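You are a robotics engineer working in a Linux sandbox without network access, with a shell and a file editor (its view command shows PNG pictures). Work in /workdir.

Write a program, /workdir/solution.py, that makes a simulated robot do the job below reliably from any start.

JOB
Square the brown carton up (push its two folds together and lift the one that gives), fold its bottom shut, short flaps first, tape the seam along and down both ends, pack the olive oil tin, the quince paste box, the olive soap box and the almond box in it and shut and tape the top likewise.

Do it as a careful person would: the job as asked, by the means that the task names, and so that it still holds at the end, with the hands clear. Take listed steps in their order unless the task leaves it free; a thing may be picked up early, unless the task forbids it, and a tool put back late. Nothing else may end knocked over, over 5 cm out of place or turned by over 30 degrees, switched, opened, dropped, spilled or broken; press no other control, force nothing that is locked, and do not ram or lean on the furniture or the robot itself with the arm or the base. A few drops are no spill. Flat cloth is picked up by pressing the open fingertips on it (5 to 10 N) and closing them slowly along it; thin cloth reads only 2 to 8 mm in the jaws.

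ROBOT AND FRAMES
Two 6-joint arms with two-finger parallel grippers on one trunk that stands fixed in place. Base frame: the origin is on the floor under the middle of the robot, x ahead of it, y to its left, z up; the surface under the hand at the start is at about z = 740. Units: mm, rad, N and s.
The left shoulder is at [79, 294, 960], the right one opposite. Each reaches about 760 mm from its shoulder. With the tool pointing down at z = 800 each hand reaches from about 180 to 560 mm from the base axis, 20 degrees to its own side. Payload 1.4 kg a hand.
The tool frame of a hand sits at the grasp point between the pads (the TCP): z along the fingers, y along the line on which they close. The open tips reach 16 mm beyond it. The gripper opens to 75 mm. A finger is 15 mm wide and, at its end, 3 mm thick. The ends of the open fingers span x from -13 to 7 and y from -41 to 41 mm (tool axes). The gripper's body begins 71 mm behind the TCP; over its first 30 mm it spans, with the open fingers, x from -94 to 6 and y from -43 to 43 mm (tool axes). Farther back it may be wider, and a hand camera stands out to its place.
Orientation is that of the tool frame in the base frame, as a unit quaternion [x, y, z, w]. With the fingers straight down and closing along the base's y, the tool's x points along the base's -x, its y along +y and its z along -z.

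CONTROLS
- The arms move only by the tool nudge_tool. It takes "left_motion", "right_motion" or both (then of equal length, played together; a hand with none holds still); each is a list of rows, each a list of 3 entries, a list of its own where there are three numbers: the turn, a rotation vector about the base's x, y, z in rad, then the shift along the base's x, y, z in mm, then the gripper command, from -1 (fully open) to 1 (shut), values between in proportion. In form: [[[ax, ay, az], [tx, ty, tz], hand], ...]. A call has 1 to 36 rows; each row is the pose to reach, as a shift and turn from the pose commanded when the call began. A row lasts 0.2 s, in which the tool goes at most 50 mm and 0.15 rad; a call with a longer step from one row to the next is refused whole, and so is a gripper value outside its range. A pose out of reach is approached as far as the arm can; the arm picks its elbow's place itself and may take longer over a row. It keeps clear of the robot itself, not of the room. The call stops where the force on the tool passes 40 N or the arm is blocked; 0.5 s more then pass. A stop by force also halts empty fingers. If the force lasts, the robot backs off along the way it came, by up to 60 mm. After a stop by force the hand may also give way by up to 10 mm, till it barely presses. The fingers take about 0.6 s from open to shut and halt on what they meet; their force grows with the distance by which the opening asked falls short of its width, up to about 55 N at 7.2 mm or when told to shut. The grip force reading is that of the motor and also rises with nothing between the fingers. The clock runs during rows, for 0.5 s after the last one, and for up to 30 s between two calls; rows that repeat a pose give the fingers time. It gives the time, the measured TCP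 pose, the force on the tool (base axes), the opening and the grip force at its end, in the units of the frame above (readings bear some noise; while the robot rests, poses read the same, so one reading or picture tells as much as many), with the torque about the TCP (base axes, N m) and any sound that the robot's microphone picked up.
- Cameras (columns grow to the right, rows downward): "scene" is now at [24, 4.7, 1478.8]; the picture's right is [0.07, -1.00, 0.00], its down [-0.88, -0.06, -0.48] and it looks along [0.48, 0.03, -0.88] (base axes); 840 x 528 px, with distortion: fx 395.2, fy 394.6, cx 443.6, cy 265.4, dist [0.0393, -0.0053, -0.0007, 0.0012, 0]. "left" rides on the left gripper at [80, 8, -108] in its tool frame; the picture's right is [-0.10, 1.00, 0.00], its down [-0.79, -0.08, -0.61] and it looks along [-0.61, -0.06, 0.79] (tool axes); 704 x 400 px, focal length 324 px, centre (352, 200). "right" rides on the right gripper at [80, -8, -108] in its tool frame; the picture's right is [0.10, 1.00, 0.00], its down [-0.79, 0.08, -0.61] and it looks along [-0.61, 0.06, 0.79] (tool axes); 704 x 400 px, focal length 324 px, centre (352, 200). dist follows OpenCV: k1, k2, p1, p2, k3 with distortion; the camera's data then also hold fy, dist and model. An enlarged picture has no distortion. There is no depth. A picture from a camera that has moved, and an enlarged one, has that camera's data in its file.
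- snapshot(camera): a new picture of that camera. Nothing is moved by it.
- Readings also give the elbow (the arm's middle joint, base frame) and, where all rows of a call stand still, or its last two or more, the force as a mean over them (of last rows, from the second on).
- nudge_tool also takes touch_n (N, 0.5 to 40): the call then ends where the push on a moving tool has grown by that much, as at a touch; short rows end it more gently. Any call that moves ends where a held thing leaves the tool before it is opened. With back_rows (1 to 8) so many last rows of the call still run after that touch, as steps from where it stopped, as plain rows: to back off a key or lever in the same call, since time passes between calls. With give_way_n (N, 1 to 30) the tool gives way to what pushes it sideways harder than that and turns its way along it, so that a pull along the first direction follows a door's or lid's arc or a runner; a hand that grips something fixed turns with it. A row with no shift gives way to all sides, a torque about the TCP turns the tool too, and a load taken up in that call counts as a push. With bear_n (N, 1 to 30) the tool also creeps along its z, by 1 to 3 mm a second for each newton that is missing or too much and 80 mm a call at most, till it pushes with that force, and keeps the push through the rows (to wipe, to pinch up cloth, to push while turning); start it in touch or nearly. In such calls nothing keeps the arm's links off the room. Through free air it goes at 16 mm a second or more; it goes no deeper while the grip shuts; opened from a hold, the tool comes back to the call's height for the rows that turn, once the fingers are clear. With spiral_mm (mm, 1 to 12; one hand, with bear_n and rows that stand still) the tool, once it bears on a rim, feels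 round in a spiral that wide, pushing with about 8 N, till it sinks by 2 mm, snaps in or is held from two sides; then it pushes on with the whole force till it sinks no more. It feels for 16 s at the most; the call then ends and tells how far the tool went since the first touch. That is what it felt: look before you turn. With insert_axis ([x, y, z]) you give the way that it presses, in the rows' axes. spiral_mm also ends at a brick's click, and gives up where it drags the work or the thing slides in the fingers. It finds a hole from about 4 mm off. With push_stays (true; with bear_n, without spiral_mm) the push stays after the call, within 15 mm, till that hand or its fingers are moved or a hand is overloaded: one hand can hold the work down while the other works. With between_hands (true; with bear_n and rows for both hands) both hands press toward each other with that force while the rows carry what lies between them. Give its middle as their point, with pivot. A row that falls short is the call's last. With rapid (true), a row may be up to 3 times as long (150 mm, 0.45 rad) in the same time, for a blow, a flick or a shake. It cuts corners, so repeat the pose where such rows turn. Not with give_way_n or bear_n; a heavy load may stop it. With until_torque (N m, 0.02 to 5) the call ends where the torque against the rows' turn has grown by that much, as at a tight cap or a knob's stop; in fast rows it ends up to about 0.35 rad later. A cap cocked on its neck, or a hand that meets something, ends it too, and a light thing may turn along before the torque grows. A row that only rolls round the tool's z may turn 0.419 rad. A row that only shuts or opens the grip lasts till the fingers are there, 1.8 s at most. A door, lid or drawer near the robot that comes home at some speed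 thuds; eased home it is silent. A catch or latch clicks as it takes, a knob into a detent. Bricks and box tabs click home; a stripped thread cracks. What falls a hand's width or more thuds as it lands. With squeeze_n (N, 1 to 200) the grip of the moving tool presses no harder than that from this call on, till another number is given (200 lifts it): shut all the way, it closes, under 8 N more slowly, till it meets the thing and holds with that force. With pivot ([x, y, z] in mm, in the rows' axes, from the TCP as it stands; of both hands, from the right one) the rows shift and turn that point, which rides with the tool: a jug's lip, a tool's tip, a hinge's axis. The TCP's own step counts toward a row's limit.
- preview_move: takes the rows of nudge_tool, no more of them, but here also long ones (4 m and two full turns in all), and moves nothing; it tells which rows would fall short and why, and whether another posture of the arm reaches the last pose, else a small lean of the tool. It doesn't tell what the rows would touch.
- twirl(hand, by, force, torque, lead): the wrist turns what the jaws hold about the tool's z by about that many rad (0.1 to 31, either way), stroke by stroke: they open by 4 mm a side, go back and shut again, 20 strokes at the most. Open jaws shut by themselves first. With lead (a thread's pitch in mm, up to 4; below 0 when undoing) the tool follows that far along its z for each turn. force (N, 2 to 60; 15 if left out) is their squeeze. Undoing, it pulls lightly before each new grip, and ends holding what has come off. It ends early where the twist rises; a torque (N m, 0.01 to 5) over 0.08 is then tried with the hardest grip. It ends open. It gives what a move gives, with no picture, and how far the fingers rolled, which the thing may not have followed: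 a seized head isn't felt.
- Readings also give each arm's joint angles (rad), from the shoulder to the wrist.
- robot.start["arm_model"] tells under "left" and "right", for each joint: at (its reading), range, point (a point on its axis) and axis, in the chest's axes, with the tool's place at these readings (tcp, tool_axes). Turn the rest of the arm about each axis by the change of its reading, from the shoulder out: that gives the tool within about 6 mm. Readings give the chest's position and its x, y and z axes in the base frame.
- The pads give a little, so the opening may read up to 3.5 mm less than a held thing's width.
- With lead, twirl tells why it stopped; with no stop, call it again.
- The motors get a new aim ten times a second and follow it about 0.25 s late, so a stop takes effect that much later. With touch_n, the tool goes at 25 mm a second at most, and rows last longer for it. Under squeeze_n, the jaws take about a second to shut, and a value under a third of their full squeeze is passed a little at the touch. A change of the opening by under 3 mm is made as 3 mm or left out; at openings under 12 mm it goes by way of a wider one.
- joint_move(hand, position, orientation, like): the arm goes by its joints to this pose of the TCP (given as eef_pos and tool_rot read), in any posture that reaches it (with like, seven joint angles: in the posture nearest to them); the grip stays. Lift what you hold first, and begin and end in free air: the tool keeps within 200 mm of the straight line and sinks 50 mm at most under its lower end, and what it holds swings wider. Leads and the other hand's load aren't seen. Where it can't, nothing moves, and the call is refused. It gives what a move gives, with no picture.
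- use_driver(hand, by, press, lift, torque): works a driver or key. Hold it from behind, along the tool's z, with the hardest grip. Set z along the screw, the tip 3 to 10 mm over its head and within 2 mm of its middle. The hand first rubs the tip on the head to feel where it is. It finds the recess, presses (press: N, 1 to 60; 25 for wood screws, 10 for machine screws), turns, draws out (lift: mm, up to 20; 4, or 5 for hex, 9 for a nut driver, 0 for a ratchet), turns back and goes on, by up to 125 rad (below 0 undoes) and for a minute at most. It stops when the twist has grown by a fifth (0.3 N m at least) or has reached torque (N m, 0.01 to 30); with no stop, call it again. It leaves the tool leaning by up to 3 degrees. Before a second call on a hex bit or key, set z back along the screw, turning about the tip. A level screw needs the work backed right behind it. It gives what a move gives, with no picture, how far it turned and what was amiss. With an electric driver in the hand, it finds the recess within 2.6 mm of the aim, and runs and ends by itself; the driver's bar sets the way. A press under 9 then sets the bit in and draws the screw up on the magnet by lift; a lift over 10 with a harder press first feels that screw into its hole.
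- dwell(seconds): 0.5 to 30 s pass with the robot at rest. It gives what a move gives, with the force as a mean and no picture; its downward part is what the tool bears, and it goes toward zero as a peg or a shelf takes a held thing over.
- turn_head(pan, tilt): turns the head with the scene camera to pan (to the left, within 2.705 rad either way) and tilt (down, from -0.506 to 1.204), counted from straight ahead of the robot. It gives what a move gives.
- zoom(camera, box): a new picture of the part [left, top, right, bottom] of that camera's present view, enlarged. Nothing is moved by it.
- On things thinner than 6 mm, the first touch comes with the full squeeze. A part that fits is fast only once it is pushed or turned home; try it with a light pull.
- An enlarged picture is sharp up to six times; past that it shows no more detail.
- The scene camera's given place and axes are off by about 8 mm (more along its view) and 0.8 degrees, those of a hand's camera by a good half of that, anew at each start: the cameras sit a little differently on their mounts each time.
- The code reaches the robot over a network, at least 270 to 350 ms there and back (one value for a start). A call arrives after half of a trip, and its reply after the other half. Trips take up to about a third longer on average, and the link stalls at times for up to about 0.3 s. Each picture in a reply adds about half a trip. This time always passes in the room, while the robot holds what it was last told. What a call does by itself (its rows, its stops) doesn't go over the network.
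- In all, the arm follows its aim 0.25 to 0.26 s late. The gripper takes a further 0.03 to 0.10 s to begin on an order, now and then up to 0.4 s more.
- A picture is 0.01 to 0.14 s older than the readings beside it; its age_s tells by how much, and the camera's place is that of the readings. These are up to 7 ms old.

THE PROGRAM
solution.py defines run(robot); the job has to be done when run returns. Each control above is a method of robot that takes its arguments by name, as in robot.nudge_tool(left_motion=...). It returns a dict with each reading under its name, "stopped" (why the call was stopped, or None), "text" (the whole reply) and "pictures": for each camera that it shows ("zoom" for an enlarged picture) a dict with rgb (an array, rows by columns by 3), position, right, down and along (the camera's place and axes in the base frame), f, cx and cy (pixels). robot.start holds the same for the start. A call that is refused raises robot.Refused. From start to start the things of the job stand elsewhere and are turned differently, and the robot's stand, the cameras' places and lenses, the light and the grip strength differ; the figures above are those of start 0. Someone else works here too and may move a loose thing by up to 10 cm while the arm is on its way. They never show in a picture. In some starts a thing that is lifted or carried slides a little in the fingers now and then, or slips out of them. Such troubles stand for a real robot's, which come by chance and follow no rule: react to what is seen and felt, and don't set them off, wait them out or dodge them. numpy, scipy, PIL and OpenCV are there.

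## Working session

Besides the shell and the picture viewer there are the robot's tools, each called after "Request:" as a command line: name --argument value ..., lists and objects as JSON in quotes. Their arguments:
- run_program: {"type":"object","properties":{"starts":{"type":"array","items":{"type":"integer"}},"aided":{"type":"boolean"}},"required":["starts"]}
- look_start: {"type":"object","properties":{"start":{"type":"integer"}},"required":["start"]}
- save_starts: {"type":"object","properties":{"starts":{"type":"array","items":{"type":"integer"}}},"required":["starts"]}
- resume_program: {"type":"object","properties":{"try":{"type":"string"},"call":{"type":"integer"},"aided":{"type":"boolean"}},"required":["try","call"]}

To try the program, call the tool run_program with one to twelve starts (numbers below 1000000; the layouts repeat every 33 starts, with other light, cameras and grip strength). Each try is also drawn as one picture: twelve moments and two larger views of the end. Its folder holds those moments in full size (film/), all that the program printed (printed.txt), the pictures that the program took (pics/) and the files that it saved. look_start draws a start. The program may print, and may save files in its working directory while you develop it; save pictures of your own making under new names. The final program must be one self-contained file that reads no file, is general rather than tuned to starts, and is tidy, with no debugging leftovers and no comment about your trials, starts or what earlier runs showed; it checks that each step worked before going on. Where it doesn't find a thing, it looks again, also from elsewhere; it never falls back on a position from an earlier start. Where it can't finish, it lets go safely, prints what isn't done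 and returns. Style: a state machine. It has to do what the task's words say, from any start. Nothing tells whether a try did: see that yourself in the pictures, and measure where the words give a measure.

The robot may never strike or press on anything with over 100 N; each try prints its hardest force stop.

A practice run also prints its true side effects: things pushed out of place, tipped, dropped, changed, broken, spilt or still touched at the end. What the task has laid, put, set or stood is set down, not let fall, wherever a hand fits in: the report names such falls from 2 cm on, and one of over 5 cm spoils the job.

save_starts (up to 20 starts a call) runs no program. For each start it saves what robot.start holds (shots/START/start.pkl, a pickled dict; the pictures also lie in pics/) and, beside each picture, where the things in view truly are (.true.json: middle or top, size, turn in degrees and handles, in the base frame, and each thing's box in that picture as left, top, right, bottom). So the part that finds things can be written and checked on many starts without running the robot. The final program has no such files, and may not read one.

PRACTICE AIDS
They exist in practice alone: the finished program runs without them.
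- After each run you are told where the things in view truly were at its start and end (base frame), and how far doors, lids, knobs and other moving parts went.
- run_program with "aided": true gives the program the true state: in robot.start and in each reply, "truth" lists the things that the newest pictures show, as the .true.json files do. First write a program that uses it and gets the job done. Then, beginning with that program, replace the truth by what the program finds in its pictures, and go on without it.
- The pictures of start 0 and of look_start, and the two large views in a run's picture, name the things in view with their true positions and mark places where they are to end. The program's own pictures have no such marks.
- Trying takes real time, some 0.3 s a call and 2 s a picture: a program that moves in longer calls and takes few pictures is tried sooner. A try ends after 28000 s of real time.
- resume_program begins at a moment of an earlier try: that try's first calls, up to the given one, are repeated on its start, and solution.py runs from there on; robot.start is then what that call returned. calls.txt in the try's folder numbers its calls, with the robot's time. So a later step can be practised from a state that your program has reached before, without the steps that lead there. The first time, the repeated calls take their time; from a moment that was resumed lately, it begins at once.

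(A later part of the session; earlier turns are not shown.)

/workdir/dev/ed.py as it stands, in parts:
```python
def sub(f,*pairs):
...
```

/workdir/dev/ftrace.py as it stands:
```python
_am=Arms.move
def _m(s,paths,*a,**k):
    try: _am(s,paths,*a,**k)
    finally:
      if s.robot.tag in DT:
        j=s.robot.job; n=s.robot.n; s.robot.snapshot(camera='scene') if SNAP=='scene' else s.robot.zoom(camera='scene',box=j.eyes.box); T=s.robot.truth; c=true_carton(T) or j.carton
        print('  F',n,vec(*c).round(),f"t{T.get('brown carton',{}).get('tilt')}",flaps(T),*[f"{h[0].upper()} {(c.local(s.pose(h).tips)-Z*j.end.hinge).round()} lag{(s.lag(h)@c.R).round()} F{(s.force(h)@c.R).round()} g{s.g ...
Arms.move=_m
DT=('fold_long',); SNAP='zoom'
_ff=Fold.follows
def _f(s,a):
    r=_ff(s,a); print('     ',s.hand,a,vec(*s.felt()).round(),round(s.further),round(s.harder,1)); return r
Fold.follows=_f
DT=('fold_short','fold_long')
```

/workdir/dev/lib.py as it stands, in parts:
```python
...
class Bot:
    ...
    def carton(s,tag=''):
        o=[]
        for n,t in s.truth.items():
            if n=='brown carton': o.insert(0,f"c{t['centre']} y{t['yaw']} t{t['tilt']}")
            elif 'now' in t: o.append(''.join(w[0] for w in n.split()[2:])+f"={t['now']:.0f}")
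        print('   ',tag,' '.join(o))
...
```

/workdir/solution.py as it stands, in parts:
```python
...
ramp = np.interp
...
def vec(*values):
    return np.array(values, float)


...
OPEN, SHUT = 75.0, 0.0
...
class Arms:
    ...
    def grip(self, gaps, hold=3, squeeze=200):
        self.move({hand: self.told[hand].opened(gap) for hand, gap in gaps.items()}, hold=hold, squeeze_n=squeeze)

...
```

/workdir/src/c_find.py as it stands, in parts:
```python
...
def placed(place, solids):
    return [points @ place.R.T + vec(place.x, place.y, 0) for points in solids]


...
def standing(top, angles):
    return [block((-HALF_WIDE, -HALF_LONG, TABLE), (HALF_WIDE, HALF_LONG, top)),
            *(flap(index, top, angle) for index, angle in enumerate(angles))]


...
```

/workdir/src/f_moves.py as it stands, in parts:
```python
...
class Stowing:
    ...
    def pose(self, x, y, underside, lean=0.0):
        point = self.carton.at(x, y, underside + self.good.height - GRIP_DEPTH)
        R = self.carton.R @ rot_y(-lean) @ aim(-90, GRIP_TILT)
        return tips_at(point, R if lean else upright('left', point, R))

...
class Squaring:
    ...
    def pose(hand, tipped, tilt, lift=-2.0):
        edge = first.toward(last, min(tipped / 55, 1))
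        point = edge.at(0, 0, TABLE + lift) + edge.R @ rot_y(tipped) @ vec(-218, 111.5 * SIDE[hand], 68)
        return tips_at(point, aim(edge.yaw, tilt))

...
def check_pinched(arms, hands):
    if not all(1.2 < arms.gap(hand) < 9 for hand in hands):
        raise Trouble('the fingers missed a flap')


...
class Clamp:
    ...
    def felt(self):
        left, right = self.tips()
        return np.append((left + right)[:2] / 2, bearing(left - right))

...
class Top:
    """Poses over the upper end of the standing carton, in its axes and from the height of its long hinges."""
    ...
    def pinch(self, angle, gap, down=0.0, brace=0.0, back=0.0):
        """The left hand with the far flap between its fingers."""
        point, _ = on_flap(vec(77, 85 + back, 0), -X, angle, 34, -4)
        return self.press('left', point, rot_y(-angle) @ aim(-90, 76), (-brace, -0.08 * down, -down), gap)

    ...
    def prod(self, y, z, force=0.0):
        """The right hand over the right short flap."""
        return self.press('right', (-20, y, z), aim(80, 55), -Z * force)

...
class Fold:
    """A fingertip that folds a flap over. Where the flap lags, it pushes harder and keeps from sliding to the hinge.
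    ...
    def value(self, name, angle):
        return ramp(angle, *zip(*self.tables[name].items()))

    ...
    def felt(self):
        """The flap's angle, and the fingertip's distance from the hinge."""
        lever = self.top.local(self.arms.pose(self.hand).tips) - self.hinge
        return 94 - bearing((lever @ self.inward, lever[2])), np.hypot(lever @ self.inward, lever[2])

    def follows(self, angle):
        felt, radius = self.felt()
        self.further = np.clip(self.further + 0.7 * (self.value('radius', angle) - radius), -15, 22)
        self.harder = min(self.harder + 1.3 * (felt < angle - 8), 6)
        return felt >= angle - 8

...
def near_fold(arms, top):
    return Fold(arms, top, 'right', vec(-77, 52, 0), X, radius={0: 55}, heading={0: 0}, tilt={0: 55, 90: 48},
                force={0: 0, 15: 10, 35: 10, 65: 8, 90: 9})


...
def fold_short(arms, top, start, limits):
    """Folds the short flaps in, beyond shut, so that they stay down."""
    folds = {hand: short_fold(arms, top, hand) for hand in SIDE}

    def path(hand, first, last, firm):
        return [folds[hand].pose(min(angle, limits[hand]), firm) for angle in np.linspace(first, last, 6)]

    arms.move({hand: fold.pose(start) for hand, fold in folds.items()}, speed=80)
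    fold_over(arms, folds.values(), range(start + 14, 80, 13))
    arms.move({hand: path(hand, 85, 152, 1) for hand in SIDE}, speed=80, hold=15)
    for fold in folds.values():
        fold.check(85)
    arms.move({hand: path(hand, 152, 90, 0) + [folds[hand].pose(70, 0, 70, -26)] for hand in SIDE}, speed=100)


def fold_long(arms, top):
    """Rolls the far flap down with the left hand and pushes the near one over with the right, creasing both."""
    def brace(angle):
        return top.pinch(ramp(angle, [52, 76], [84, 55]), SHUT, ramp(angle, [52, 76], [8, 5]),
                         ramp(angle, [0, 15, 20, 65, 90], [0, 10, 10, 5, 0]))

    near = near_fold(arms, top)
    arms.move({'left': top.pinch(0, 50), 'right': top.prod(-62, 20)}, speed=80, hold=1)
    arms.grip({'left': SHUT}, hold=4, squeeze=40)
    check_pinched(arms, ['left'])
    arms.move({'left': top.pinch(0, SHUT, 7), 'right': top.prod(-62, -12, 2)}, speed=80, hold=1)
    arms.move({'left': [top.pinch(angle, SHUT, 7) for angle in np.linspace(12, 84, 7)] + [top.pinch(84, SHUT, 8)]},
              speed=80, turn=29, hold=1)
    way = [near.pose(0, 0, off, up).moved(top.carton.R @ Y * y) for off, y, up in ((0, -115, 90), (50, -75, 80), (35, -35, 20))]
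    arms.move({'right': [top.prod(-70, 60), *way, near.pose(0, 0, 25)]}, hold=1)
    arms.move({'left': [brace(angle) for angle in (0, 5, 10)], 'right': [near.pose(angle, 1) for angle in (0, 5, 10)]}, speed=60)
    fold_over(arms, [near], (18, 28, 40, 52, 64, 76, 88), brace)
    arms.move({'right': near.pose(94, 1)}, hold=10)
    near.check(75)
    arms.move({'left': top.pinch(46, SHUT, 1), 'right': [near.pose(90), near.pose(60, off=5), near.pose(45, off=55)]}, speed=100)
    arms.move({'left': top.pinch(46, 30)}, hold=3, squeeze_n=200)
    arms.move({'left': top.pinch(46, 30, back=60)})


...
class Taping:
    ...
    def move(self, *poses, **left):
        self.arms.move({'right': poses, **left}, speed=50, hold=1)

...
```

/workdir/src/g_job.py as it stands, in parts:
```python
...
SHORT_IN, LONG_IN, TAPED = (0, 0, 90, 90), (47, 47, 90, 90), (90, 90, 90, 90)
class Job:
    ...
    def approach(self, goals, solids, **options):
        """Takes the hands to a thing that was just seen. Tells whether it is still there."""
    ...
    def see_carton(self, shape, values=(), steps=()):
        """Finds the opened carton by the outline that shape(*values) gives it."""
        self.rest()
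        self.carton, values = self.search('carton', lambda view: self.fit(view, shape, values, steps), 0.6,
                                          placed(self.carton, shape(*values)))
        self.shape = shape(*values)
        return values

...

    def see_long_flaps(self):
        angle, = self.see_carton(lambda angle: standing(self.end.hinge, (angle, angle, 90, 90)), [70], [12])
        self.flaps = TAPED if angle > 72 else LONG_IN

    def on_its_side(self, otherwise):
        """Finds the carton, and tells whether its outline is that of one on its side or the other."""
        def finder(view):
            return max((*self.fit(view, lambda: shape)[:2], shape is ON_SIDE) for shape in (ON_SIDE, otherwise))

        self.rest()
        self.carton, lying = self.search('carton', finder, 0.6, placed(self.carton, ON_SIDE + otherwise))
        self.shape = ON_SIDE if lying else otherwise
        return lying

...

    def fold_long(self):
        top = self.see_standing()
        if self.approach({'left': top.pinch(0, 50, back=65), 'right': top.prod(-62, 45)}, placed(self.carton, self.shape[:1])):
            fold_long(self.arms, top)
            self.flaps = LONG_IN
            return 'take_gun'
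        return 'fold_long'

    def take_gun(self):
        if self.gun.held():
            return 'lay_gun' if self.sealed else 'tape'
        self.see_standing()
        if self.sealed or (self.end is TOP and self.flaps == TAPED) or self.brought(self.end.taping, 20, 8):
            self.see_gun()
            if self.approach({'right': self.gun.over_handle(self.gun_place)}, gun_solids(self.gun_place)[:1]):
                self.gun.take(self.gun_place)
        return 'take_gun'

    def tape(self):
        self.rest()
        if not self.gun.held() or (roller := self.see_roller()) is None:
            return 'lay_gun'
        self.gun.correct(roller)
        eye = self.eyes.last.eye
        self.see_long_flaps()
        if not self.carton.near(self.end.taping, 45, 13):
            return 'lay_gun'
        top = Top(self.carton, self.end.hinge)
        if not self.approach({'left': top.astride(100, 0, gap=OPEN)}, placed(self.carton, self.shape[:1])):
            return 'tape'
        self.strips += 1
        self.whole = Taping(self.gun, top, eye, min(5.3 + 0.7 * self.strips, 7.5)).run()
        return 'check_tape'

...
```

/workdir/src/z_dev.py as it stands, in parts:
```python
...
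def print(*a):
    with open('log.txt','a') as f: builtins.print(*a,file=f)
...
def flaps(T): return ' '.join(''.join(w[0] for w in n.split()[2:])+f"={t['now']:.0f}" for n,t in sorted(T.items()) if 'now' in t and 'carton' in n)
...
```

```bash
cd /workdir/dev; cat > e1.py <<'E'
from ed import sub
sub('f_moves.py',
"""heading={0: 0}, tilt={0: 55, 90: 48},""","""heading={0: 0}, tilt={0: 55, 40: 50, 90: 34},""",
"""range(start + 14, 80, 13))
    arms.move({hand: path(hand, 85, 152, 1)""","""range(start + 14, 72, 13))
    arms.move({hand: path(hand, 78, 152, 1)""",
"""self.harder = min(self.harder + 1.3 * (felt < angle - 8), 6)""","""self.harder = min(self.harder + 1.3 * (felt < angle - 8), 5)""",
("def fold_long(arms, top):","    way = [near.pose"),
'''def fold_long(arms, top, far):
    """Rolls the far flap down with the left hand, from its angle on, and pushes the near one over with the right."""
    def brace(angle):
        return top.pinch(ramp(angle, [52, 76], [84, 55]), SHUT, ramp(angle, [52, 76], [8, 5]),
                         ramp(angle, [0, 15, 20, 65, 100], [0, 10, 10, 6, 1]))

    near, clear = near_fold(arms, top), 90 * (far > 0)
    arms.move({'left': top.pinch(far, 50), 'right': top.prod(-62, 20 + clear)}, speed=80, hold=1)
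    arms.grip({'left': SHUT}, hold=4, squeeze=40)
    check_pinched(arms, ['left'])
    arms.move({'left': top.pinch(far, SHUT, 7), 'right': top.prod(-62, clear - 12, 2)}, speed=80, hold=1)
    arms.move({'left': [top.pinch(angle, SHUT, 7) for angle in np.linspace(far, 84, 8)] + [top.pinch(84, SHUT, 8)]},
              speed=80, turn=29, hold=1)
''',
"""[top.prod(-70, 60), *way""","""[top.prod(-70, max(clear, 60)), *way""",
"""    arms.move({'right': near.pose(94, 1)}, hold=10)""","""    arms.move({'left': brace(100), 'right': near.pose(100, 1)}, speed=60, hold=10)""",
)
sub('g_job.py',
("    def see_long_flaps(self):","    def on_its_side"),
'''    def see_long_flaps(self, guess=70):
        angle, = self.see_carton(lambda angle: standing(self.end.hinge, (angle, angle, 90, 90)), [guess], [14])
        self.flaps = TAPED if angle > 72 else LONG_IN if angle > 28 else SHORT_IN
        return Top(self.carton, self.end.hinge)

''',
("    def fold_long(self):","    def take_gun(self):"),
'''    def fold_long(self):
        top = self.see_long_flaps(15)
        far = self.flaps[1]
        if self.approach({'left': top.pinch(far, 50, back=65), 'right': top.prod(-62, 110 if far else 45)},
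                         placed(self.carton, self.shape[:1])):
            fold_long(self.arms, top, far)
            self.flaps = LONG_IN
            return 'take_gun'
        return 'fold_long'

''',
"""        self.see_long_flaps()
        if not self.carton.near(self.end.taping, 45, 13):
            return 'lay_gun'
        top = Top(self.carton, self.end.hinge)
""","""        top = self.see_long_flaps()
        if not self.carton.near(self.end.taping, 45, 13):
            return 'lay_gun'
""")
E
cat ed.py; python3 e1.py; cd ..; git diff --stat 2>/dev/null; diff src_bak17/f_moves.py src/f_moves.py | head -60; TR=1 FIX=0 ./dv take_gun 147_start60 108;  cat dev/ftrace.py >> solution.py; ./lg 130_start48 40 | tail -22; ./lg 130_start56 60 | grep -n -i -E "tape|gun"
```

```text
def sub(f,*pairs):
    p=f'/workdir/src/{f}.py'; s=open(p).read()
    for a,b in zip(pairs[::2],pairs[1::2]):
        if isinstance(a,tuple):
            i=s.index(a[0]); j=s.index(a[1],i) if a[1] else len(s); s=s[:i]+b+s[j:]
        else:
            assert a in s,(f,a); s=s.replace(a,b)
    open(p,'w').write(s)
[116] fold_long | [484 -84 6] g0.92 
[130] take_gun | [483 -78 4] g0.90 
[143] take_gun | [424 -78 58] g0.89 
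[154] take_gun
[154] tape | roller off [-8.4 -3.5 2.4] slope 85 tilt 87 | [424 -78 58] g0.90 [50.5] bbf=48 fbf=49 lbf=94 rbf=93 rtf=-0 | >> 196 heard: snap
[199] check_tape | [457 -99 64] g0.95 [94] bbf=90 fbf=90 lbf=94 rbf=93 rtf=-0 
[201] tape | roller off [-0.8 6.2 -3.6] slope 84 tilt 87 | [457 -99 64] g0.95 [94] bbf=90 fbf=90 lbf=94 rbf=93  | >> 237 heard: snap
[240] check_tape | [488 -116 70] g0.96 [87.6] bbf=90 fbf=90 ftf=0 lbf=94 rbf=94 
[242] tape | roller off [-2 7.9 -4.4] slope 84 tilt 87 | [488 -116 70] g0.96 [94] bbf=90 fbf=90 ftf=0 lbf=94 rbf=94 
[249] lay_gun
[259] take_gun | [488 -116 70] g0.96 
[272] take_gun | [425 -68 62] g0.94 
[283] take_gun
[283] tape | roller off [-9.6 -4 -0.4] slope 86 tilt 87 | [425 -68 62] g0.94 [94] bbf=90 fbf=90 lbf=94 rbf=93  | >> 323 heard: snap
[326] check_tape | [468 -90 71] g0.95 [84.2] bbf=90 fbf=90 ftf=0 lbf=94 rbf=93 
[328] tape | roller off [2.4 6.1 -3.8] slope 84 tilt 87 | [468 -90 71] g0.95 [85] bbf=90 fbf=90 ftf=0 lbf=94 rbf=93 
[335] lay_gun
[345] take_gun | [468 -90 71] g0.95 
[358] take_gun | [419 -79 62] g0.95 
[369] take_gun
[369] tape | roller off [-10.1 -4.3 -0.7] slope 85 tilt 87 | [419 -79 62] g0.95 [94] bbf=90 fbf=90 lbf=94 rbf=93  | >> 410 heard: snap
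[413] check_tape | [461 -103 71] g0.96 [94] bbf=90 fbf=90 ftf=0 lbf=94 rbf=93  |Stopped in the state "tape" Not done: taping the bottom, taping the top, packing the olive oil tin, packing the quince paste box, packing the olive so
15:[131] take_gun | [489 -67 8] g0.88 
16:[144] take_gun | [423 -74 56] g0.89  | low grade tape gun 0.34 [686.2 -737.6 171 ]
17:[154] take_gun
18:[154] tape | roller off [-5 7 3.7] slope 89 tilt 88 | [423 -74 56] g0.90 [49.8] bbf=46 fbf=49 lbf=94 rbf=92 rtf=0 | >> 189 heard: snap
19:[192] check_tape | [454 -97 63] g0.95 [94] bbf=90 fbf=90 lbf=94 rbf=92 rtf=0 
20:[194] tape | roller off [-1.5 9.1 -1.4] slope 88 tilt 88 | [454 -97 63] g0.95 [94] bbf=90 fbf=90 lbf=94 rbf=92 rtf=0  | >> 209 heard: snap, rip |!! tape: the tape tore at the right edge | >> 216 heard: snap
21:[217] tape | roller off [0.1 1.2 2.8] slope 88 tilt 89 | [415 -69 65] g0.95 [84.6] bbf=90 fbf=90 lbf=94 rbf=93 rtf=0  | >> 232 heard: snap, rip, rip |!! tape: the tape tore at the right edge | >> 239 heard: snap
22:[240] tape | roller off [-1.4 2.4 10.7] slope 87 tilt 89 | [360 -41 65] g0.95 [94] bbf=90 fbf=90 rbf=93 rtf=0 
23:[243] lay_gun | low grade tape gun 0.3 [702.6 -685.6 188 ]
24:[253] take_gun | [360 -41 65] g0.95  | >> 258 left hand OOR(row 2: the arm would meet the robot's body; short by 5.0 mm
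25:[264] take_gun | [423 -71 55] g0.94  | low grade tape gun 0.3 [702 -686 188]
26:[276] take_gun
27:[276] tape | roller off [-5.7 6 3.1] slope 89 tilt 89 | [423 -71 55] g0.95 [84.6] bbf=90 fbf=90 lbf=94 rbf=92  | >> 310 heard: snap
28:[313] check_tape | [445 -91 60] g0.95 [86.9] bbf=90 fbf=90 lbf=94 rbf=92 
29:[315] lay_gun | low grade tape gun 0.31 [700.7 -690.6 185.5]Traceback (most recent call last):
  File "/workdir/dev/e1.py", line 2, in <module>
    sub('f_moves.py',
    ~~~^^^^^^^^^^^^^^
    """heading={0: 0}, tilt={0: 55, 90: 48},""","""heading={0: 0}, tilt={0: 55, 40: 50, 90: 34},""",
    ^^^^^^^^^^^^^^^^^^^^^^^^^^^^^^^^^^^^^^^^^^^^^^^^^^^^^^^^^^^^^^^^^^^^^^^^^^^^^^^^^^^^^^^^^^^^^^^^
    ...<20 lines>...
    """    arms.move({'right': near.pose(94, 1)}, hold=10)""","""    arms.move({'left': brace(100), 'right': near.pose(100, 1)}, speed=60, hold=10)""",
    ^^^^^^^^^^^^^^^^^^^^^^^^^^^^^^^^^^^^^^^^^^^^^^^^^^^^^^^^^^^^^^^^^^^^^^^^^^^^^^^^^^^^^^^^^^^^^^^^^^^^^^^^^^^^^^^^^^^^^^^^^^^^^^^^^^^^^^^^^^^^^^^^^^^
    )
    ^
  File "/workdir/dev/ed.py", line 2, in sub
    p=f'/workdir/src/{f}.py'; s=open(p).read()
                                ~~~~^^^
FileNotFoundError: [Errno 2] No such file or directory: '/workdir/src/f_moves.py.py'
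```

```bash
cd /workdir/dev; sed -i "s/'f_moves.py'/'f_moves'/; s/'g_job.py'/'g_job'/" e1.py; python3 e1.py; cd ..; TR=1 FIX=0 ./dv take_gun 147_start60 108;  cat dev/ftrace.py >> solution.py; sed -i "s/^DT=('fold_short','fold_long')/DT=('fold_long',)/" solution.py; grep -E "^ +>> (1[6-9][0-9]|2[0-3][0-9]) " runs/130_start48/log.txt | tr -s ' ' | tr '\n' ';' ; echo; grep -E "^ +>> (1[6-9][0-9]) " runs/130_start56/log.txt | tr -s ' ' | tr '\n' ';'; ls runs/130_start48/pics | grep -E '^(19[89]|20[0-2])'; cat sh
```

```text
 >> 175 heard: rip; >> 176 heard: rip; >> 177 heard: rip; >> 180 heard: rip; >> 181 heard: rip; >> 183 heard: rip, rip, rip, rip; >> 185 heard: rip; >> 196 heard: snap; >> 218 heard: rip; >> 219 heard: rip; >> 222 heard: rip; >> 223 heard: rip; >> 225 heard: rip, rip, rip, rip; >> 227 heard: rip; >> 237 heard: snap;
 >> 168 heard: rip; >> 170 heard: rip; >> 171 heard: rip; >> 174 heard: rip; >> 175 heard: rip; >> 177 heard: rip, rip, rip, rip; >> 179 heard: rip; >> 189 heard: snap;198_zoom.json
198_zoom.png
200_zoom.json
200_zoom.png
#!/usr/bin/env python3
# sh run cols width call...   montage of the pictures of these calls (fN: film frame; run:call switches the run)
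import sys,glob; sys.path.insert(0,'/workdir/dev')
from h import *
r=sys.argv[1]; ims=[]
for c in sys.argv[4:]:
    if ':' in c: r,c=c.split(':')
    if c[0]=='f': fs=[(sorted(glob.glob(f'/workdir/runs/{r}*/film/*'))[int(c[1:])],c)]
    else:
        a,_,b=c.partition('-'); fs=[(s['file'],f"{s['run'][9:]} {s['n']} {s['tag']}") for s in shots(r) if int(a)<=s['n']<=int(b or a)]
    for f,t in fs:
        im=np.array(Image.open(f).convert('RGB')); w=int(sys.argv[3]); ims.append(label(cv2.resize(im,(w,im.shape[0]*w//im.shape[1]),interpolation=cv2.INTER_AREA),t))
save(ims,int(sys.argv[2]))
```

Request:
resume_program --try "147_start60" --call 108 --aided true

```text
start 60: the program ran to its end; ended at 303 s after 15 calls; force stops 0; side effects: none; picture: runs/151_start60/film.png
truly, at the start (base frame, mm): brown carton middle [500.0, -175.0, 742.0], turned -90.0 degrees; olive oil tin middle [359.0, 3.0, 759.0], turned -100.0 degrees; brown carton inside top [455.0, -175.0, 818.0], turned -90.0 degrees; quince paste box middle [402.0, 192.0, 756.0], turned -66.0 degrees; olive soap box middle [584.0, -6.0, 755.0], turned 63.0 degrees; almond box middle [535.0, 148.0, 759.0], turned 9.0 degrees; brown carton front bottom flap middle [411.0, -175.0, 742.0], turned to 0.0 degrees (shut 90.0, open 0.0); brown carton left bottom flap middle [415.0, -140.0, 748.0], turned to 0.0 degrees (shut 90.0, open 0.0); brown carton back bottom flap middle [411.0, -325.0, 751.0], turned to 0.0 degrees (shut 90.0, open 0.0); brown carton left wall middle [500.0, -140.0, 748.0], turned to 2.0 degrees (shut 90.0, open 0.0); brown carton back wall middle [500.0, -325.0, 751.0], turned to 178.0 degrees (shut 90.0, open 0.0); brown carton left top flap middle [585.0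, -140.0, 748.0], turned to 0.0 degrees (shut 90.0, open 0.0); brown carton front top flap middle [589.0, -175.0, 742.0], turned to 0.0 degrees (shut 90.0, open 0.0); brown carton back top flap middle [589.0, -325.0, 751.0], turned to 0.0 degrees (shut 90.0, open 0.0); spindle block middle [450.0, 788.0, 755.0], turned -90.0 degrees; steel press disc middle [610.0, 796.0, 806.0], turned 0.0 degrees
truly, at the end (base frame, mm): brown carton middle [411.0, -60.0, 866.0], turned -84.0 degrees; olive oil tin middle [454.0, 316.0, 759.0], turned 89.0 degrees; brown carton inside top [487.0, -52.0, 911.0], turned -84.0 degrees; quince paste box middle [345.0, 240.0, 756.0], turned 43.0 degrees; olive soap box middle [559.0, 324.0, 755.0], turned 96.0 degrees; almond box middle [356.0, 364.0, 759.0], turned 43.0 degrees; green tape gun middle [524.0, -586.0, 769.0], turned 10.0 degrees; spindle block middle [450.0, 788.0, 755.0], turned -90.0 degrees
truly, parts that move: brown carton front bottom flap turns from 90 (shut) to 0 (open) degrees: 0 at the start, -9.6 to 0.8 on the way, -1.4 at the end; brown carton left bottom flap turns from 90 (shut) to 0 (open) degrees: 0 at the start, -1.4 to 163.3 on the way, 110.3 at the end; brown carton back bottom flap turns from 90 (shut) to 0 (open) degrees: 0 at the start, -9.5 to 0.5 on the way, -1.4 at the end; brown carton left wall turns from 90 (shut) to 0 (open) degrees: 2 at the start, 2 to 135 on the way, 87.3 at the end; brown carton back wall turns from 90 (shut) to 0 (open) degrees: 178 at the start, 45 to 178 on the way, 92.7 at the end; brown carton left top flap turns from 90 (shut) to 0 (open) degrees: 0 at the start, 0 to 0.7 on the way, 0.7 at the end; brown carton front top flap turns from 90 (shut) to 0 (open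) degrees: 0 at the start, -2.5 to 7.8 on the way, 0.4 at the end; brown carton back top flap turns from 90 (shut) to 0 (open) degrees: 0 at the start, 0 to 4.3 on the way, 1.4 at the end
```

```bash
cd /workdir; ./ft 151 40
```

```text
== 151_start60
[108 t0] fold_short
 carton [483 -58 11] err [1.5 -6.6 -2.4] g0.81 
 left 39 [42 60] -3 0.0
 right 39 [45 60] -3 0.0
 left 52 [50 60] -5 0.0
 right 52 [51 59] -5 0.0
 left 65 [54 59] -7 1.3
 right 65 [57 59] -7 0.0
 left 65 [56 59] -9 2.6
 right 65 [58 58] -8 0.0
 left 65 [57 59] -11 2.6
 right 65 [58 58] -10 0.0
fold_short: the fingertip slid off a flap
 ^^^^^^^^^^^^^^^^^^^^^^^^^^^^
ValueError: troubles
```

```bash
cd /workdir; cat >> dev/ftrace.py <<'E'
_fc=Fold.check
def _c(s,a):
    print('      check',s.hand,vec(*s.felt()).round()); _fc(s,a)
Fold.check=_c
E
TR=2 FIX=0 ./dv take_gun 147_start60 108;  cat dev/ftrace.py >> solution.py
```

```text
(no output)
```

Request:
resume_program --try "147_start60" --call 108 --aided true

```text
start 60: the program ran to its end; ended at 409 s after 86 calls; force stops 0; side effects: none; picture: runs/152_start60/film.png
truly, at the start (base frame, mm): brown carton middle [500.0, -175.0, 742.0], turned -90.0 degrees; olive oil tin middle [359.0, 3.0, 759.0], turned -100.0 degrees; brown carton inside top [455.0, -175.0, 818.0], turned -90.0 degrees; quince paste box middle [402.0, 192.0, 756.0], turned -66.0 degrees; olive soap box middle [584.0, -6.0, 755.0], turned 63.0 degrees; almond box middle [535.0, 148.0, 759.0], turned 9.0 degrees; brown carton front bottom flap middle [411.0, -175.0, 742.0], turned to 0.0 degrees (shut 90.0, open 0.0); brown carton left bottom flap middle [415.0, -140.0, 748.0], turned to 0.0 degrees (shut 90.0, open 0.0); brown carton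 back bottom flap middle [411.0, -325.0, 751.0], turned to 0.0 degrees (shut 90.0, open 0.0); brown carton left wall middle [500.0, -140.0, 748.0], turned to 2.0 degrees (shut 90.0, open 0.0); brown carton back wall middle [500.0, -325.0, 751.0], turned to 178.0 degrees (shut 90.0, open 0.0); brown carton left top flap middle [585.0, -140.0, 748.0], turned to 0.0 degrees (shut 90.0, open 0.0); brown carton front top flap middle [589.0, -175.0, 742.0], turned to 0.0 degrees (shut 90.0, open 0.0); brown carton back top flap middle [589.0, -325.0, 751.0], turned to 0.0 degrees (shut 90.0, open 0.0); spindle block middle [450.0, 788.0, 755.0], turned -90.0 degrees; steel press disc middle [610.0, 796.0, 806.0], turned 0.0 degrees
truly, at the end (base frame, mm): brown carton middle [411.0, -49.0, 866.0], turned -87.0 degrees; olive oil tin middle [454.0, 316.0, 759.0], turned 89.0 degrees; quince paste box middle [345.0, 240.0, 756.0], turned 43.0 degrees; olive soap box middle [559.0, 324.0, 755.0], turned 96.0 degrees; almond box middle [356.0, 364.0, 759.0], turned 43.0 degrees; green tape gun middle [524.0, -586.0, 769.0], turned 10.0 degrees; spindle block middle [450.0, 788.0, 755.0], turned -90.0 degrees
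truly, parts that move: brown carton front bottom flap turns from 90 (shut) to 0 (open) degrees: 0 at the start, -3.6 to 90.6 on the way, 50.4 at the end; brown carton left bottom flap turns from 90 (shut) to 0 (open) degrees: 0 at the start, 0 to 163.9 on the way, 99.9 at the end; brown carton back bottom flap turns from 90 (shut) to 0 (open) degrees: 0 at the start, -3.4 to 80.4 on the way, 46.9 at the end; brown carton left wall turns from 90 (shut) to 0 (open) degrees: 2 at the start, 2 to 87.8 on the way, 87.4 at the end; brown carton back wall turns from 90 (shut) to 0 (open) degrees: 178 at the start, 92.2 to 178 on the way, 92.6 at the end; brown carton left top flap turns from 90 (shut) to 0 (open) degrees: 0 at the start, 0 to 0.7 on the way, 0.7 at the end; brown carton front top flap turns from 90 (shut) to 0 (open) degrees: 0 at the start, -1.5 to 5.5 on the way, 1.3 at the end; brown carton back top flap turns from 90 (shut) to 0 (open) degrees: 0 at the start, -1 to 3.5 on the way, 1.6 at the end
```

```bash
cd /workdir; ./ft 152 70
```

```text
== 152_start60
 F 119 [482 -58 9] bbf=-2 fbf=-2 lbf=47 rbf=47 L [-0 62 38] lag[-3 -6 -14] F[-4 5 2] R [-6 -76 37] lag[-5 8 -14] F[-3 -2 2]
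 left 52 [50 59] -5 0.0
 right 52 [51 59] -5 0.0
 F 121 [484 -58 9] bbf=-3 fbf=-3 lbf=51 rbf=53 L [0 60 34] lag[-6 -1 -26] F[-2 4 5] R [-6 -72 32] lag[-7 4 -23] F[-3 -2 5]
 left 65 [54 59] -7 1.3
 right 65 [57 59] -7 0.0
 F 123 [484 -58 9] bbf=-3 fbf=-3 lbf=52 rbf=53 L [0 59 33] lag[-8 1 -31] F[-3 4 6] R [-6 -72 31] lag[-7 2 -24] F[-2 -1 6]
 left 65 [55 59] -9 2.6
 right 65 [57 59] -9 0.0
 F 125 [484 -58 9] bbf=-3 fbf=-4 lbf=55 rbf=53 L [-0 58 31] lag[-10 4 -35] F[-1 2 7] R [-5 -72 31] lag[-7 0 -25] F[-2 -1 6]
 left 65 [58 59] -11 2.6
 right 65 [57 58] -11 0.0
 F 127 [482 -54 8] bbf=-2 fbf=-1 lbf=164 rbf=121 L [-6 92 -35] lag[-5 44 -17] F[-4 -3 2] R [16 -107 -12] lag[-21 -28 -31] F[-2 4 6]
 check left [168 33]
 check right [123 18]
fold_short: the fingertip slid off a flap
 F 129 [487 -52 6] bbf=-1 fbf=-1 lbf=152 rbf=105 L [-12 80 -36] lag[-2 9 1] F[3 -3 0] g25.2 R [18 -104 -7] lag[-3 -4 -5] F[-1 0 1] g25.2
 F 131 [487 -49 6] bbf=-1 fbf=-1 lbf=96 rbf=70 L [2 80 47] lag[-4 6 -7] F[-3 1 -2] g25.2 R [7 -117 62] lag[0 -2 -1] F[-4 -1 -2] g25.2
 F 133 [487 -49 6] L [-108 579 78] lag[-1 1 1] F[2 0 2] R [-262 -484 79] lag[-1 0 -0] F[1 -2 1]
[134 t309] fold_short
 carton [487 -49 6] err [0.6 -2.5 -1.5] g0.91 
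 F 136 [487 -49 6] bbf=-1 fbf=-1 lbf=96 rbf=70 L [5 146 55] lag[-0 -3 -2] F[-4 1 -0] R [-6 -150 52] lag[2 1 0] F[-3 1 -1]
 F 139 [487 -49 6] bbf=-1 fbf=-1 lbf=96 rbf=70 L [3 90 53] lag[0 -1 -4] F[-3 2 -1] R [-3 -95 53] lag[1 1 -3] F[-2 -0 -0]
 F 141 [487 -49 6] bbf=-1 fbf=-1 lbf=96 rbf=70 L [-3 62 45] lag[-0 -0 -4] F[-3 1 0] R [-13 -65 40] lag[1 1 -2] F[-4 -0 -1]
 left 39 [48 68] -8 0.0
 right 39 [53 66] -7 0.0
 F 143 [487 -49 6] bbf=-1 fbf=-1 lbf=96 rbf=70 L [-4 66 24] lag[0 -1 -3] F[-6 3 -2] R [-14 -66 23] lag[1 0 -3] F[-2 0 -1]
 left 52 [61 52] -5 0.0
 right 52 [65 55] -6 0.0
 F 145 [487 -49 6] bbf=-1 fbf=-1 lbf=96 rbf=73 L [-3 62 11] lag[-1 0 -4] F[-3 2 -0] R [-14 -65 13] lag[1 0 -6] F[-4 0 0]
 left 65 [77 50] -1 0.0
 right 65 [75 51] -3 0.0
 F 147 [486 -49 6] bbf=-1 fbf=-1 lbf=162 rbf=158 L [-1 90 -42] lag[-2 32 -15] F[-1 -4 4] R [-3 -99 -41] lag[-7 -25 -10] F[-2 3 2]
 check left [157 43]
 check right [161 41]
 F 149 [487 -48 6] bbf=-1 fbf=-1 lbf=98 rbf=92 L [3 107 67] lag[0 -1 9] F[-3 2 -2] R [-3 -113 68] lag[0 1 8] F[-4 1 -3]
[150 t336] fold_long
 F 151 [487 -48 6] L [-108 579 77] lag[-1 -0 2] F[2 1 1] R [-262 -484 79] lag[-1 -1 -0] F[1 -1 -0]
 carton [487 -48 6] err [1 -2.4 -1.7] g0.93 [0.6] 
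 F 154 [487 -48 6] bbf=-1 fbf=-1 lbf=98 rbf=92 L [84 150 37] lag[-2 -4 -3] F[-3 -1 -0] g49.6 R [-20 -66 52] lag[-1 2 -7] F[0 -1 1]
 F 157 [487 -48 6] bbf=-1 fbf=-1 lbf=98 rbf=92 L [81 81 37] lag[-1 -1 -3] F[2 -1 -0] g49.6 R [-20 -66 26] lag[-1 2 -6] F[-0 1 1]
 F 159 [495 -45 3] bbf=2 fbf=-1 lbf=98 rbf=92 L [70 83 35] lag[-1 -1 -0] F[2 -1 2] g2.6 R [-24 -69 26] lag[-1 2 -6] F[1 0 0]
 F 161 [494 -45 3] bbf=2 fbf=-1 lbf=98 rbf=107 L [70 83 31] lag[-10 6 -44] F[-1 -0 5] g2.6 R [-24 -69 -10] lag[-4 -2 -11] F[3 -0 2]
 F 163 [491 -44 4] bbf=80 fbf=-1 lbf=104 rbf=107 L [41 81 5] lag[-20 2 -70] F[-1 2 14] g3.0 R [-22 -70 -10] lag[-4 -2 -11] F[1 -0 2]
 F 165 [491 -44 4] bbf=80 fbf=-1 lbf=104 rbf=103 L [41 81 5] lag[-20 2 -70] F[-1 2 13] g3.0 R [-112 41 53] lag[3 4 1] F[-2 -3 -0]
 F 167 [484 -46 3] bbf=80 fbf=8 lbf=107 rbf=103 L [40 80 5] lag[-43 -11 -74] F[6 2 12] g3.0 R [-57 43 64] lag[10 0 7] F[-4 0 1]
 F 169 [484 -46 3] bbf=80 fbf=15 lbf=108 rbf=103 L [37 79 3] lag[-56 -17 -74] F[8 3 13] g3.0 R [-48 43 62] lag[16 -2 7] F[-7 -2 -1]
 right 18 [26 67] -9 0.0
 F 171 [484 -47 2] bbf=80 fbf=22 lbf=109 rbf=103 L [37 81 4] lag[-53 -16 -75] F[5 3 15] g3.0 R [-41 43 59] lag[8 -3 -10] F[-7 -3 2]
 right 28 [34 68] -15 0.0
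 F 173 [484 -47 2] bbf=80 fbf=29 lbf=109 rbf=103 L [37 81 5] lag[-49 -14 -75] F[4 4 14] g3.0 R [-33 44 55] lag[-3 -6 -27] F[-5 -2 5]
 right 40 [41 68] -15 0.0
 F 175 [483 -47 2] bbf=80 fbf=38 lbf=110 rbf=103 L [38 81 5] lag[-44 -12 -74] F[5 3 15] g3.0 R [-26 44 47] lag[-12 -7 -36] F[-3 -2 6]
 right 52 [50 67] -15 0.0
 F 177 [483 -47 2] bbf=73 fbf=46 lbf=105 rbf=103 L [39 81 9] lag[-38 -8 -59] F[3 2 6] g3.0 R [-24 45 36] lag[-18 -9 -40] F[-3 -2 6]
 right 64 [58 61] -15 0.0
 F 179 [485 -47 2] bbf=58 fbf=57 lbf=104 rbf=103 L [43 81 18] lag[-29 -4 -46] F[2 1 4] g2.6 R [-25 46 25] lag[-26 -12 -45] F[-2 -3 7]
 right 76 [68 56] -15 1.3
 F 181 [484 -47 2] bbf=58 fbf=62 lbf=104 rbf=103 L [44 81 18] lag[-29 -4 -46] F[1 3 4] g2.6 R [-25 46 19] lag[-28 -14 -45] F[-1 -1 6]
 right 76 [73 54] -14 1.3
 F 183 [484 -47 2] bbf=58 fbf=77 lbf=104 rbf=103 L [44 82 18] lag[-21 -0 -44] F[-0 3 4] g2.6 R [-25 46 6] lag[-37 -17 -45] F[-0 -2 6]
 right 88 [88 50] -10 1.3
 F 185 [484 -47 2] bbf=57 fbf=91 lbf=102 rbf=103 L [45 82 18] lag[-13 3 -41] F[-1 2 4] g2.6 R [-26 45 -5] lag[-45 -18 -48] F[3 -0 9]
 check right [100 48]
 F 187 [488 -47 3] bbf=49 fbf=50 lbf=102 rbf=102 L [49 82 24] lag[-1 2 -9] F[-1 2 1] g2.6 R [-79 49 79] lag[-2 -2 1] F[2 2 1]
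 F 189 [488 -47 3] bbf=47 fbf=50 lbf=102 rbf=102 L [49 84 20] lag[2 -1 4] F[-1 -0 -0] g29.6 R [-79 49 79] lag[-2 -2 1] F[2 1 0]
 F 191 [488 -45 3] bbf=47 fbf=50 lbf=100 rbf=99 L [52 139 19] lag[-3 1 5] F[1 -1 -1] g29.6 R [-79 47 79] lag[-2 -2 1] F[2 1 -1]
[192 t402] take_gun
 [487.6 -45 3 ] 
Done.
```

```bash
cd /workdir/dev; cat > e1.py <<'E'
from ed import sub
sub('f_moves',
"""range(start + 14, 72, 13))
    arms.move({hand: path(hand, 78, 152, 1)""","""np.linspace(start + 14, 104, 7))
    arms.move({hand: path(hand, 110, 152, 1)""",
"""        self.further = np.clip(self.further + 0.7 * (self.value('radius', angle) - radius), -15, 22)
""","""        slid = self.value('radius', angle) - radius
        self.further = np.clip(self.further + 0.8 * (slid - np.clip(slid, -6, 0)), -15, 22)
""",
"for _ in range(4):\n            poses = {fold.hand","for _ in range(3):\n            poses = {fold.hand",
)
E
python3 e1.py; cd ..; TR=2 FIX=0 ./dv fold_long 147_start60 108;  cat dev/ftrace.py >> solution.py; ./sh 130_start48 3 500 198-200 240-241 326-327 130_start56:192-193 313-314
```

```text
Traceback (most recent call last):
  File "/workdir/./sh", line 13, in <module>
    save(ims,int(sys.argv[2]))
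    ~~~~^^^^^^^^^^^^^^^^^^^^^^
  File "/workdir/dev/h.py", line 14, in save
    H=max(i.shape[0] for i in ims);W=max(i.shape[1] for i in ims)
ValueError: max() iterable argument is empty
```

Request:
resume_program --try "147_start60" --call 108 --aided true

```text
start 60: the program ran to its end; ended at 317 s after 33 calls; force stops 0; side effects: none; picture: runs/153_start60/film.png
truly, at the start (base frame, mm): brown carton middle [500.0, -175.0, 742.0], turned -90.0 degrees; olive oil tin middle [359.0, 3.0, 759.0], turned -100.0 degrees; brown carton inside top [455.0, -175.0, 818.0], turned -90.0 degrees; quince paste box middle [402.0, 192.0, 756.0], turned -66.0 degrees; olive soap box middle [584.0, -6.0, 755.0], turned 63.0 degrees; almond box middle [535.0, 148.0, 759.0], turned 9.0 degrees; brown carton front bottom flap middle [411.0, -175.0, 742.0], turned to 0.0 degrees (shut 90.0, open 0.0); brown carton left bottom flap middle [415.0, -140.0, 748.0], turned to 0.0 degrees (shut 90.0, open 0.0); brown carton back bottom flap middle [411.0, -325.0, 751.0], turned to 0.0 degrees (shut 90.0, open 0.0); brown carton left wall middle [500.0, -140.0, 748.0], turned to 2.0 degrees (shut 90.0, open 0.0); brown carton back wall middle [500.0, -325.0, 751.0], turned to 178.0 degrees (shut 90.0, open 0.0); brown carton left top flap middle [585.0, -140.0, 748.0], turned to 0.0 degrees (shut 90.0, open 0.0); brown carton front top flap middle [589.0, -175.0, 742.0], turned to 0.0 degrees (shut 90.0, open 0.0); brown carton back top flap middle [589.0, -325.0, 751.0], turned to 0.0 degrees (shut 90.0, open 0.0); spindle block middle [450.0, 788.0, 755.0], turned -90.0 degrees; steel press disc middle [610.0, 796.0, 806.0], turned 0.0 degrees
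truly, at the end (base frame, mm): brown carton middle [408.0, -64.0, 866.0], turned -82.0 degrees; olive oil tin middle [454.0, 316.0, 759.0], turned 89.0 degrees; brown carton inside top [484.0, -53.0, 911.0], turned -82.0 degrees; quince paste box middle [345.0, 240.0, 756.0], turned 43.0 degrees; olive soap box middle [559.0, 324.0, 755.0], turned 96.0 degrees; almond box middle [356.0, 364.0, 759.0], turned 43.0 degrees; green tape gun middle [524.0, -586.0, 769.0], turned 10.0 degrees; spindle block middle [450.0, 788.0, 755.0], turned -90.0 degrees
truly, parts that move: brown carton front bottom flap turns from 90 (shut) to 0 (open) degrees: 0 at the start, -4 to 0 on the way, -1.4 at the end; brown carton left bottom flap turns from 90 (shut) to 0 (open) degrees: 0 at the start, 0 to 165 on the way, 100 at the end; brown carton back bottom flap turns from 90 (shut) to 0 (open) degrees: 0 at the start, -4.1 to 0 on the way, -1.5 at the end; brown carton left wall turns from 90 (shut) to 0 (open) degrees: 2 at the start, 2 to 87.5 on the way, 87.4 at the end; brown carton back wall turns from 90 (shut) to 0 (open) degrees: 178 at the start, 92.5 to 178 on the way, 92.6 at the end; brown carton left top flap turns from 90 (shut) to 0 (open) degrees: 0 at the start, 0 to 0.7 on the way, 0.7 at the end; brown carton front top flap turns from 90 (shut) to 0 (open) degrees: 0 at the start, -1.6 to 1.1 on the way, 0.4 at the end; brown carton back top flap turns from 90 (shut) to 0 (open) degrees: 0 at the start, 0 to 1.4 on the way, 1.4 at the end
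```

```bash
cd /workdir; ./ft 153 70 | grep -v "^ F" | tr '\n' ';'; ./ft 153 70 | grep "^ F" | cut -c1-140 | tail -12
```

```text
== 153_start60;[108 t0] fold_short; carton [483 -58 11] err [0.7 -6.6 -3.1] g0.80 ; left 39.0 [42 60] 0 0.0; right 39.0 [45 60] 0 0.0; left 49.833333333333336 [48 60] 0 0.0; right 49.833333333333336 [50 59] 0 0.0; left 60.66666666666667 [54 60] 0 0.0; right 60.66666666666667 [56 59] 0 0.0; left 71.5 [59 60] 0 1.3; right 71.5 [63 58] 0 1.3; left 71.5 [62 60] 0 2.6; right 71.5 [65 58] 0 1.3; left 71.5 [63 60] 0 3.9; right 71.5 [65 58] 0 1.3; left 82.33333333333334 [77 59] 0 3.9; right 82.33333333333334 [79 57] 0 1.3; left 93.16666666666667 [110 52] 3 3.9; right 93.16666666666667 [100 55] 1 1.3; left 104.0 [131 54] 3 3.9; right 104.0 [111 54] 1 1.3; check left [171 51]; check right [154 49];[138 t309] fold_long; [484 -53.3 8 ] ;Done.; F 117 [481 -58 9] bbf=-2 fbf=-2 lbf=40 rbf=41 L [0 68 44] lag[-2 -10 -3] F[-3 5 0] R [-6 -80 41] lag[-3 12 -4] F[-3 -3 -0]
 F 119 [482 -58 9] bbf=-2 fbf=-2 lbf=45 rbf=46 L [-0 63 39] lag[-3 -8 -11] F[-3 5 2] R [-7 -77 37] lag[-4 11 -11] F[-3 -2 2]
 F 121 [483 -58 9] bbf=-3 fbf=-3 lbf=50 rbf=52 L [0 59 35] lag[-5 -5 -20] F[-4 6 3] R [-6 -73 32] lag[-6 9 -18] F[-3 -2 3]
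 F 123 [485 -59 9] bbf=-4 fbf=-3 lbf=56 rbf=59 L [1 57 31] lag[-7 -1 -29] F[-1 3 6] R [-6 -68 26] lag[-8 5 -23] F[-1 -2 6]
 F 125 [486 -59 9] bbf=-4 fbf=-4 lbf=58 rbf=60 L [-1 56 28] lag[-9 1 -32] F[-2 5 5] R [-7 -67 25] lag[-11 5 -27] F[-0 -2 6]
 F 127 [486 -59 9] bbf=-4 fbf=-4 lbf=60 rbf=60 L [-1 55 27] lag[-11 2 -36] F[-1 4 7] R [-7 -67 25] lag[-11 5 -27] F[-1 -2 6]
 F 129 [486 -61 9] bbf=-2 fbf=-3 lbf=77 rbf=76 L [1 52 13] lag[-15 14 -41] F[-1 3 6] R [-8 -61 11] lag[-9 -2 -24] F[-2 -1 4]
 F 131 [483 -62 9] bbf=-2 fbf=-1 lbf=116 rbf=98 L [-4 59 -17] lag[-8 15 -22] F[-3 1 3] R [-8 -61 -10] lag[-6 -6 -15] F[-1 0 3]
 F 133 [483 -62 9] bbf=-2 fbf=-1 lbf=137 rbf=108 L [-9 66 -36] lag[-4 18 -16] F[-4 1 1] R [-8 -63 -20] lag[-6 -11 -16] F[-3 2 2]
 F 135 [483 -53 9] bbf=-2 fbf=-1 lbf=165 rbf=159 L [-9 89 -53] lag[-3 49 -15] F[-2 -7 3] R [-5 -99 -46] lag[-7 -38 -10] F[-2 6 2]
 F 137 [484 -53 8] bbf=-2 fbf=-1 lbf=100 rbf=100 L [0 98 70] lag[-1 0 6] F[6 -4 3] R [-2 -122 66] lag[0 1 10] F[-1 1 -1]
 F 139 [484 -53 8] L [-83 587 79] lag[-3 0 0] F[1 1 1] R [-275 -471 78] lag[-1 0 1] F[2 -1 1]
```

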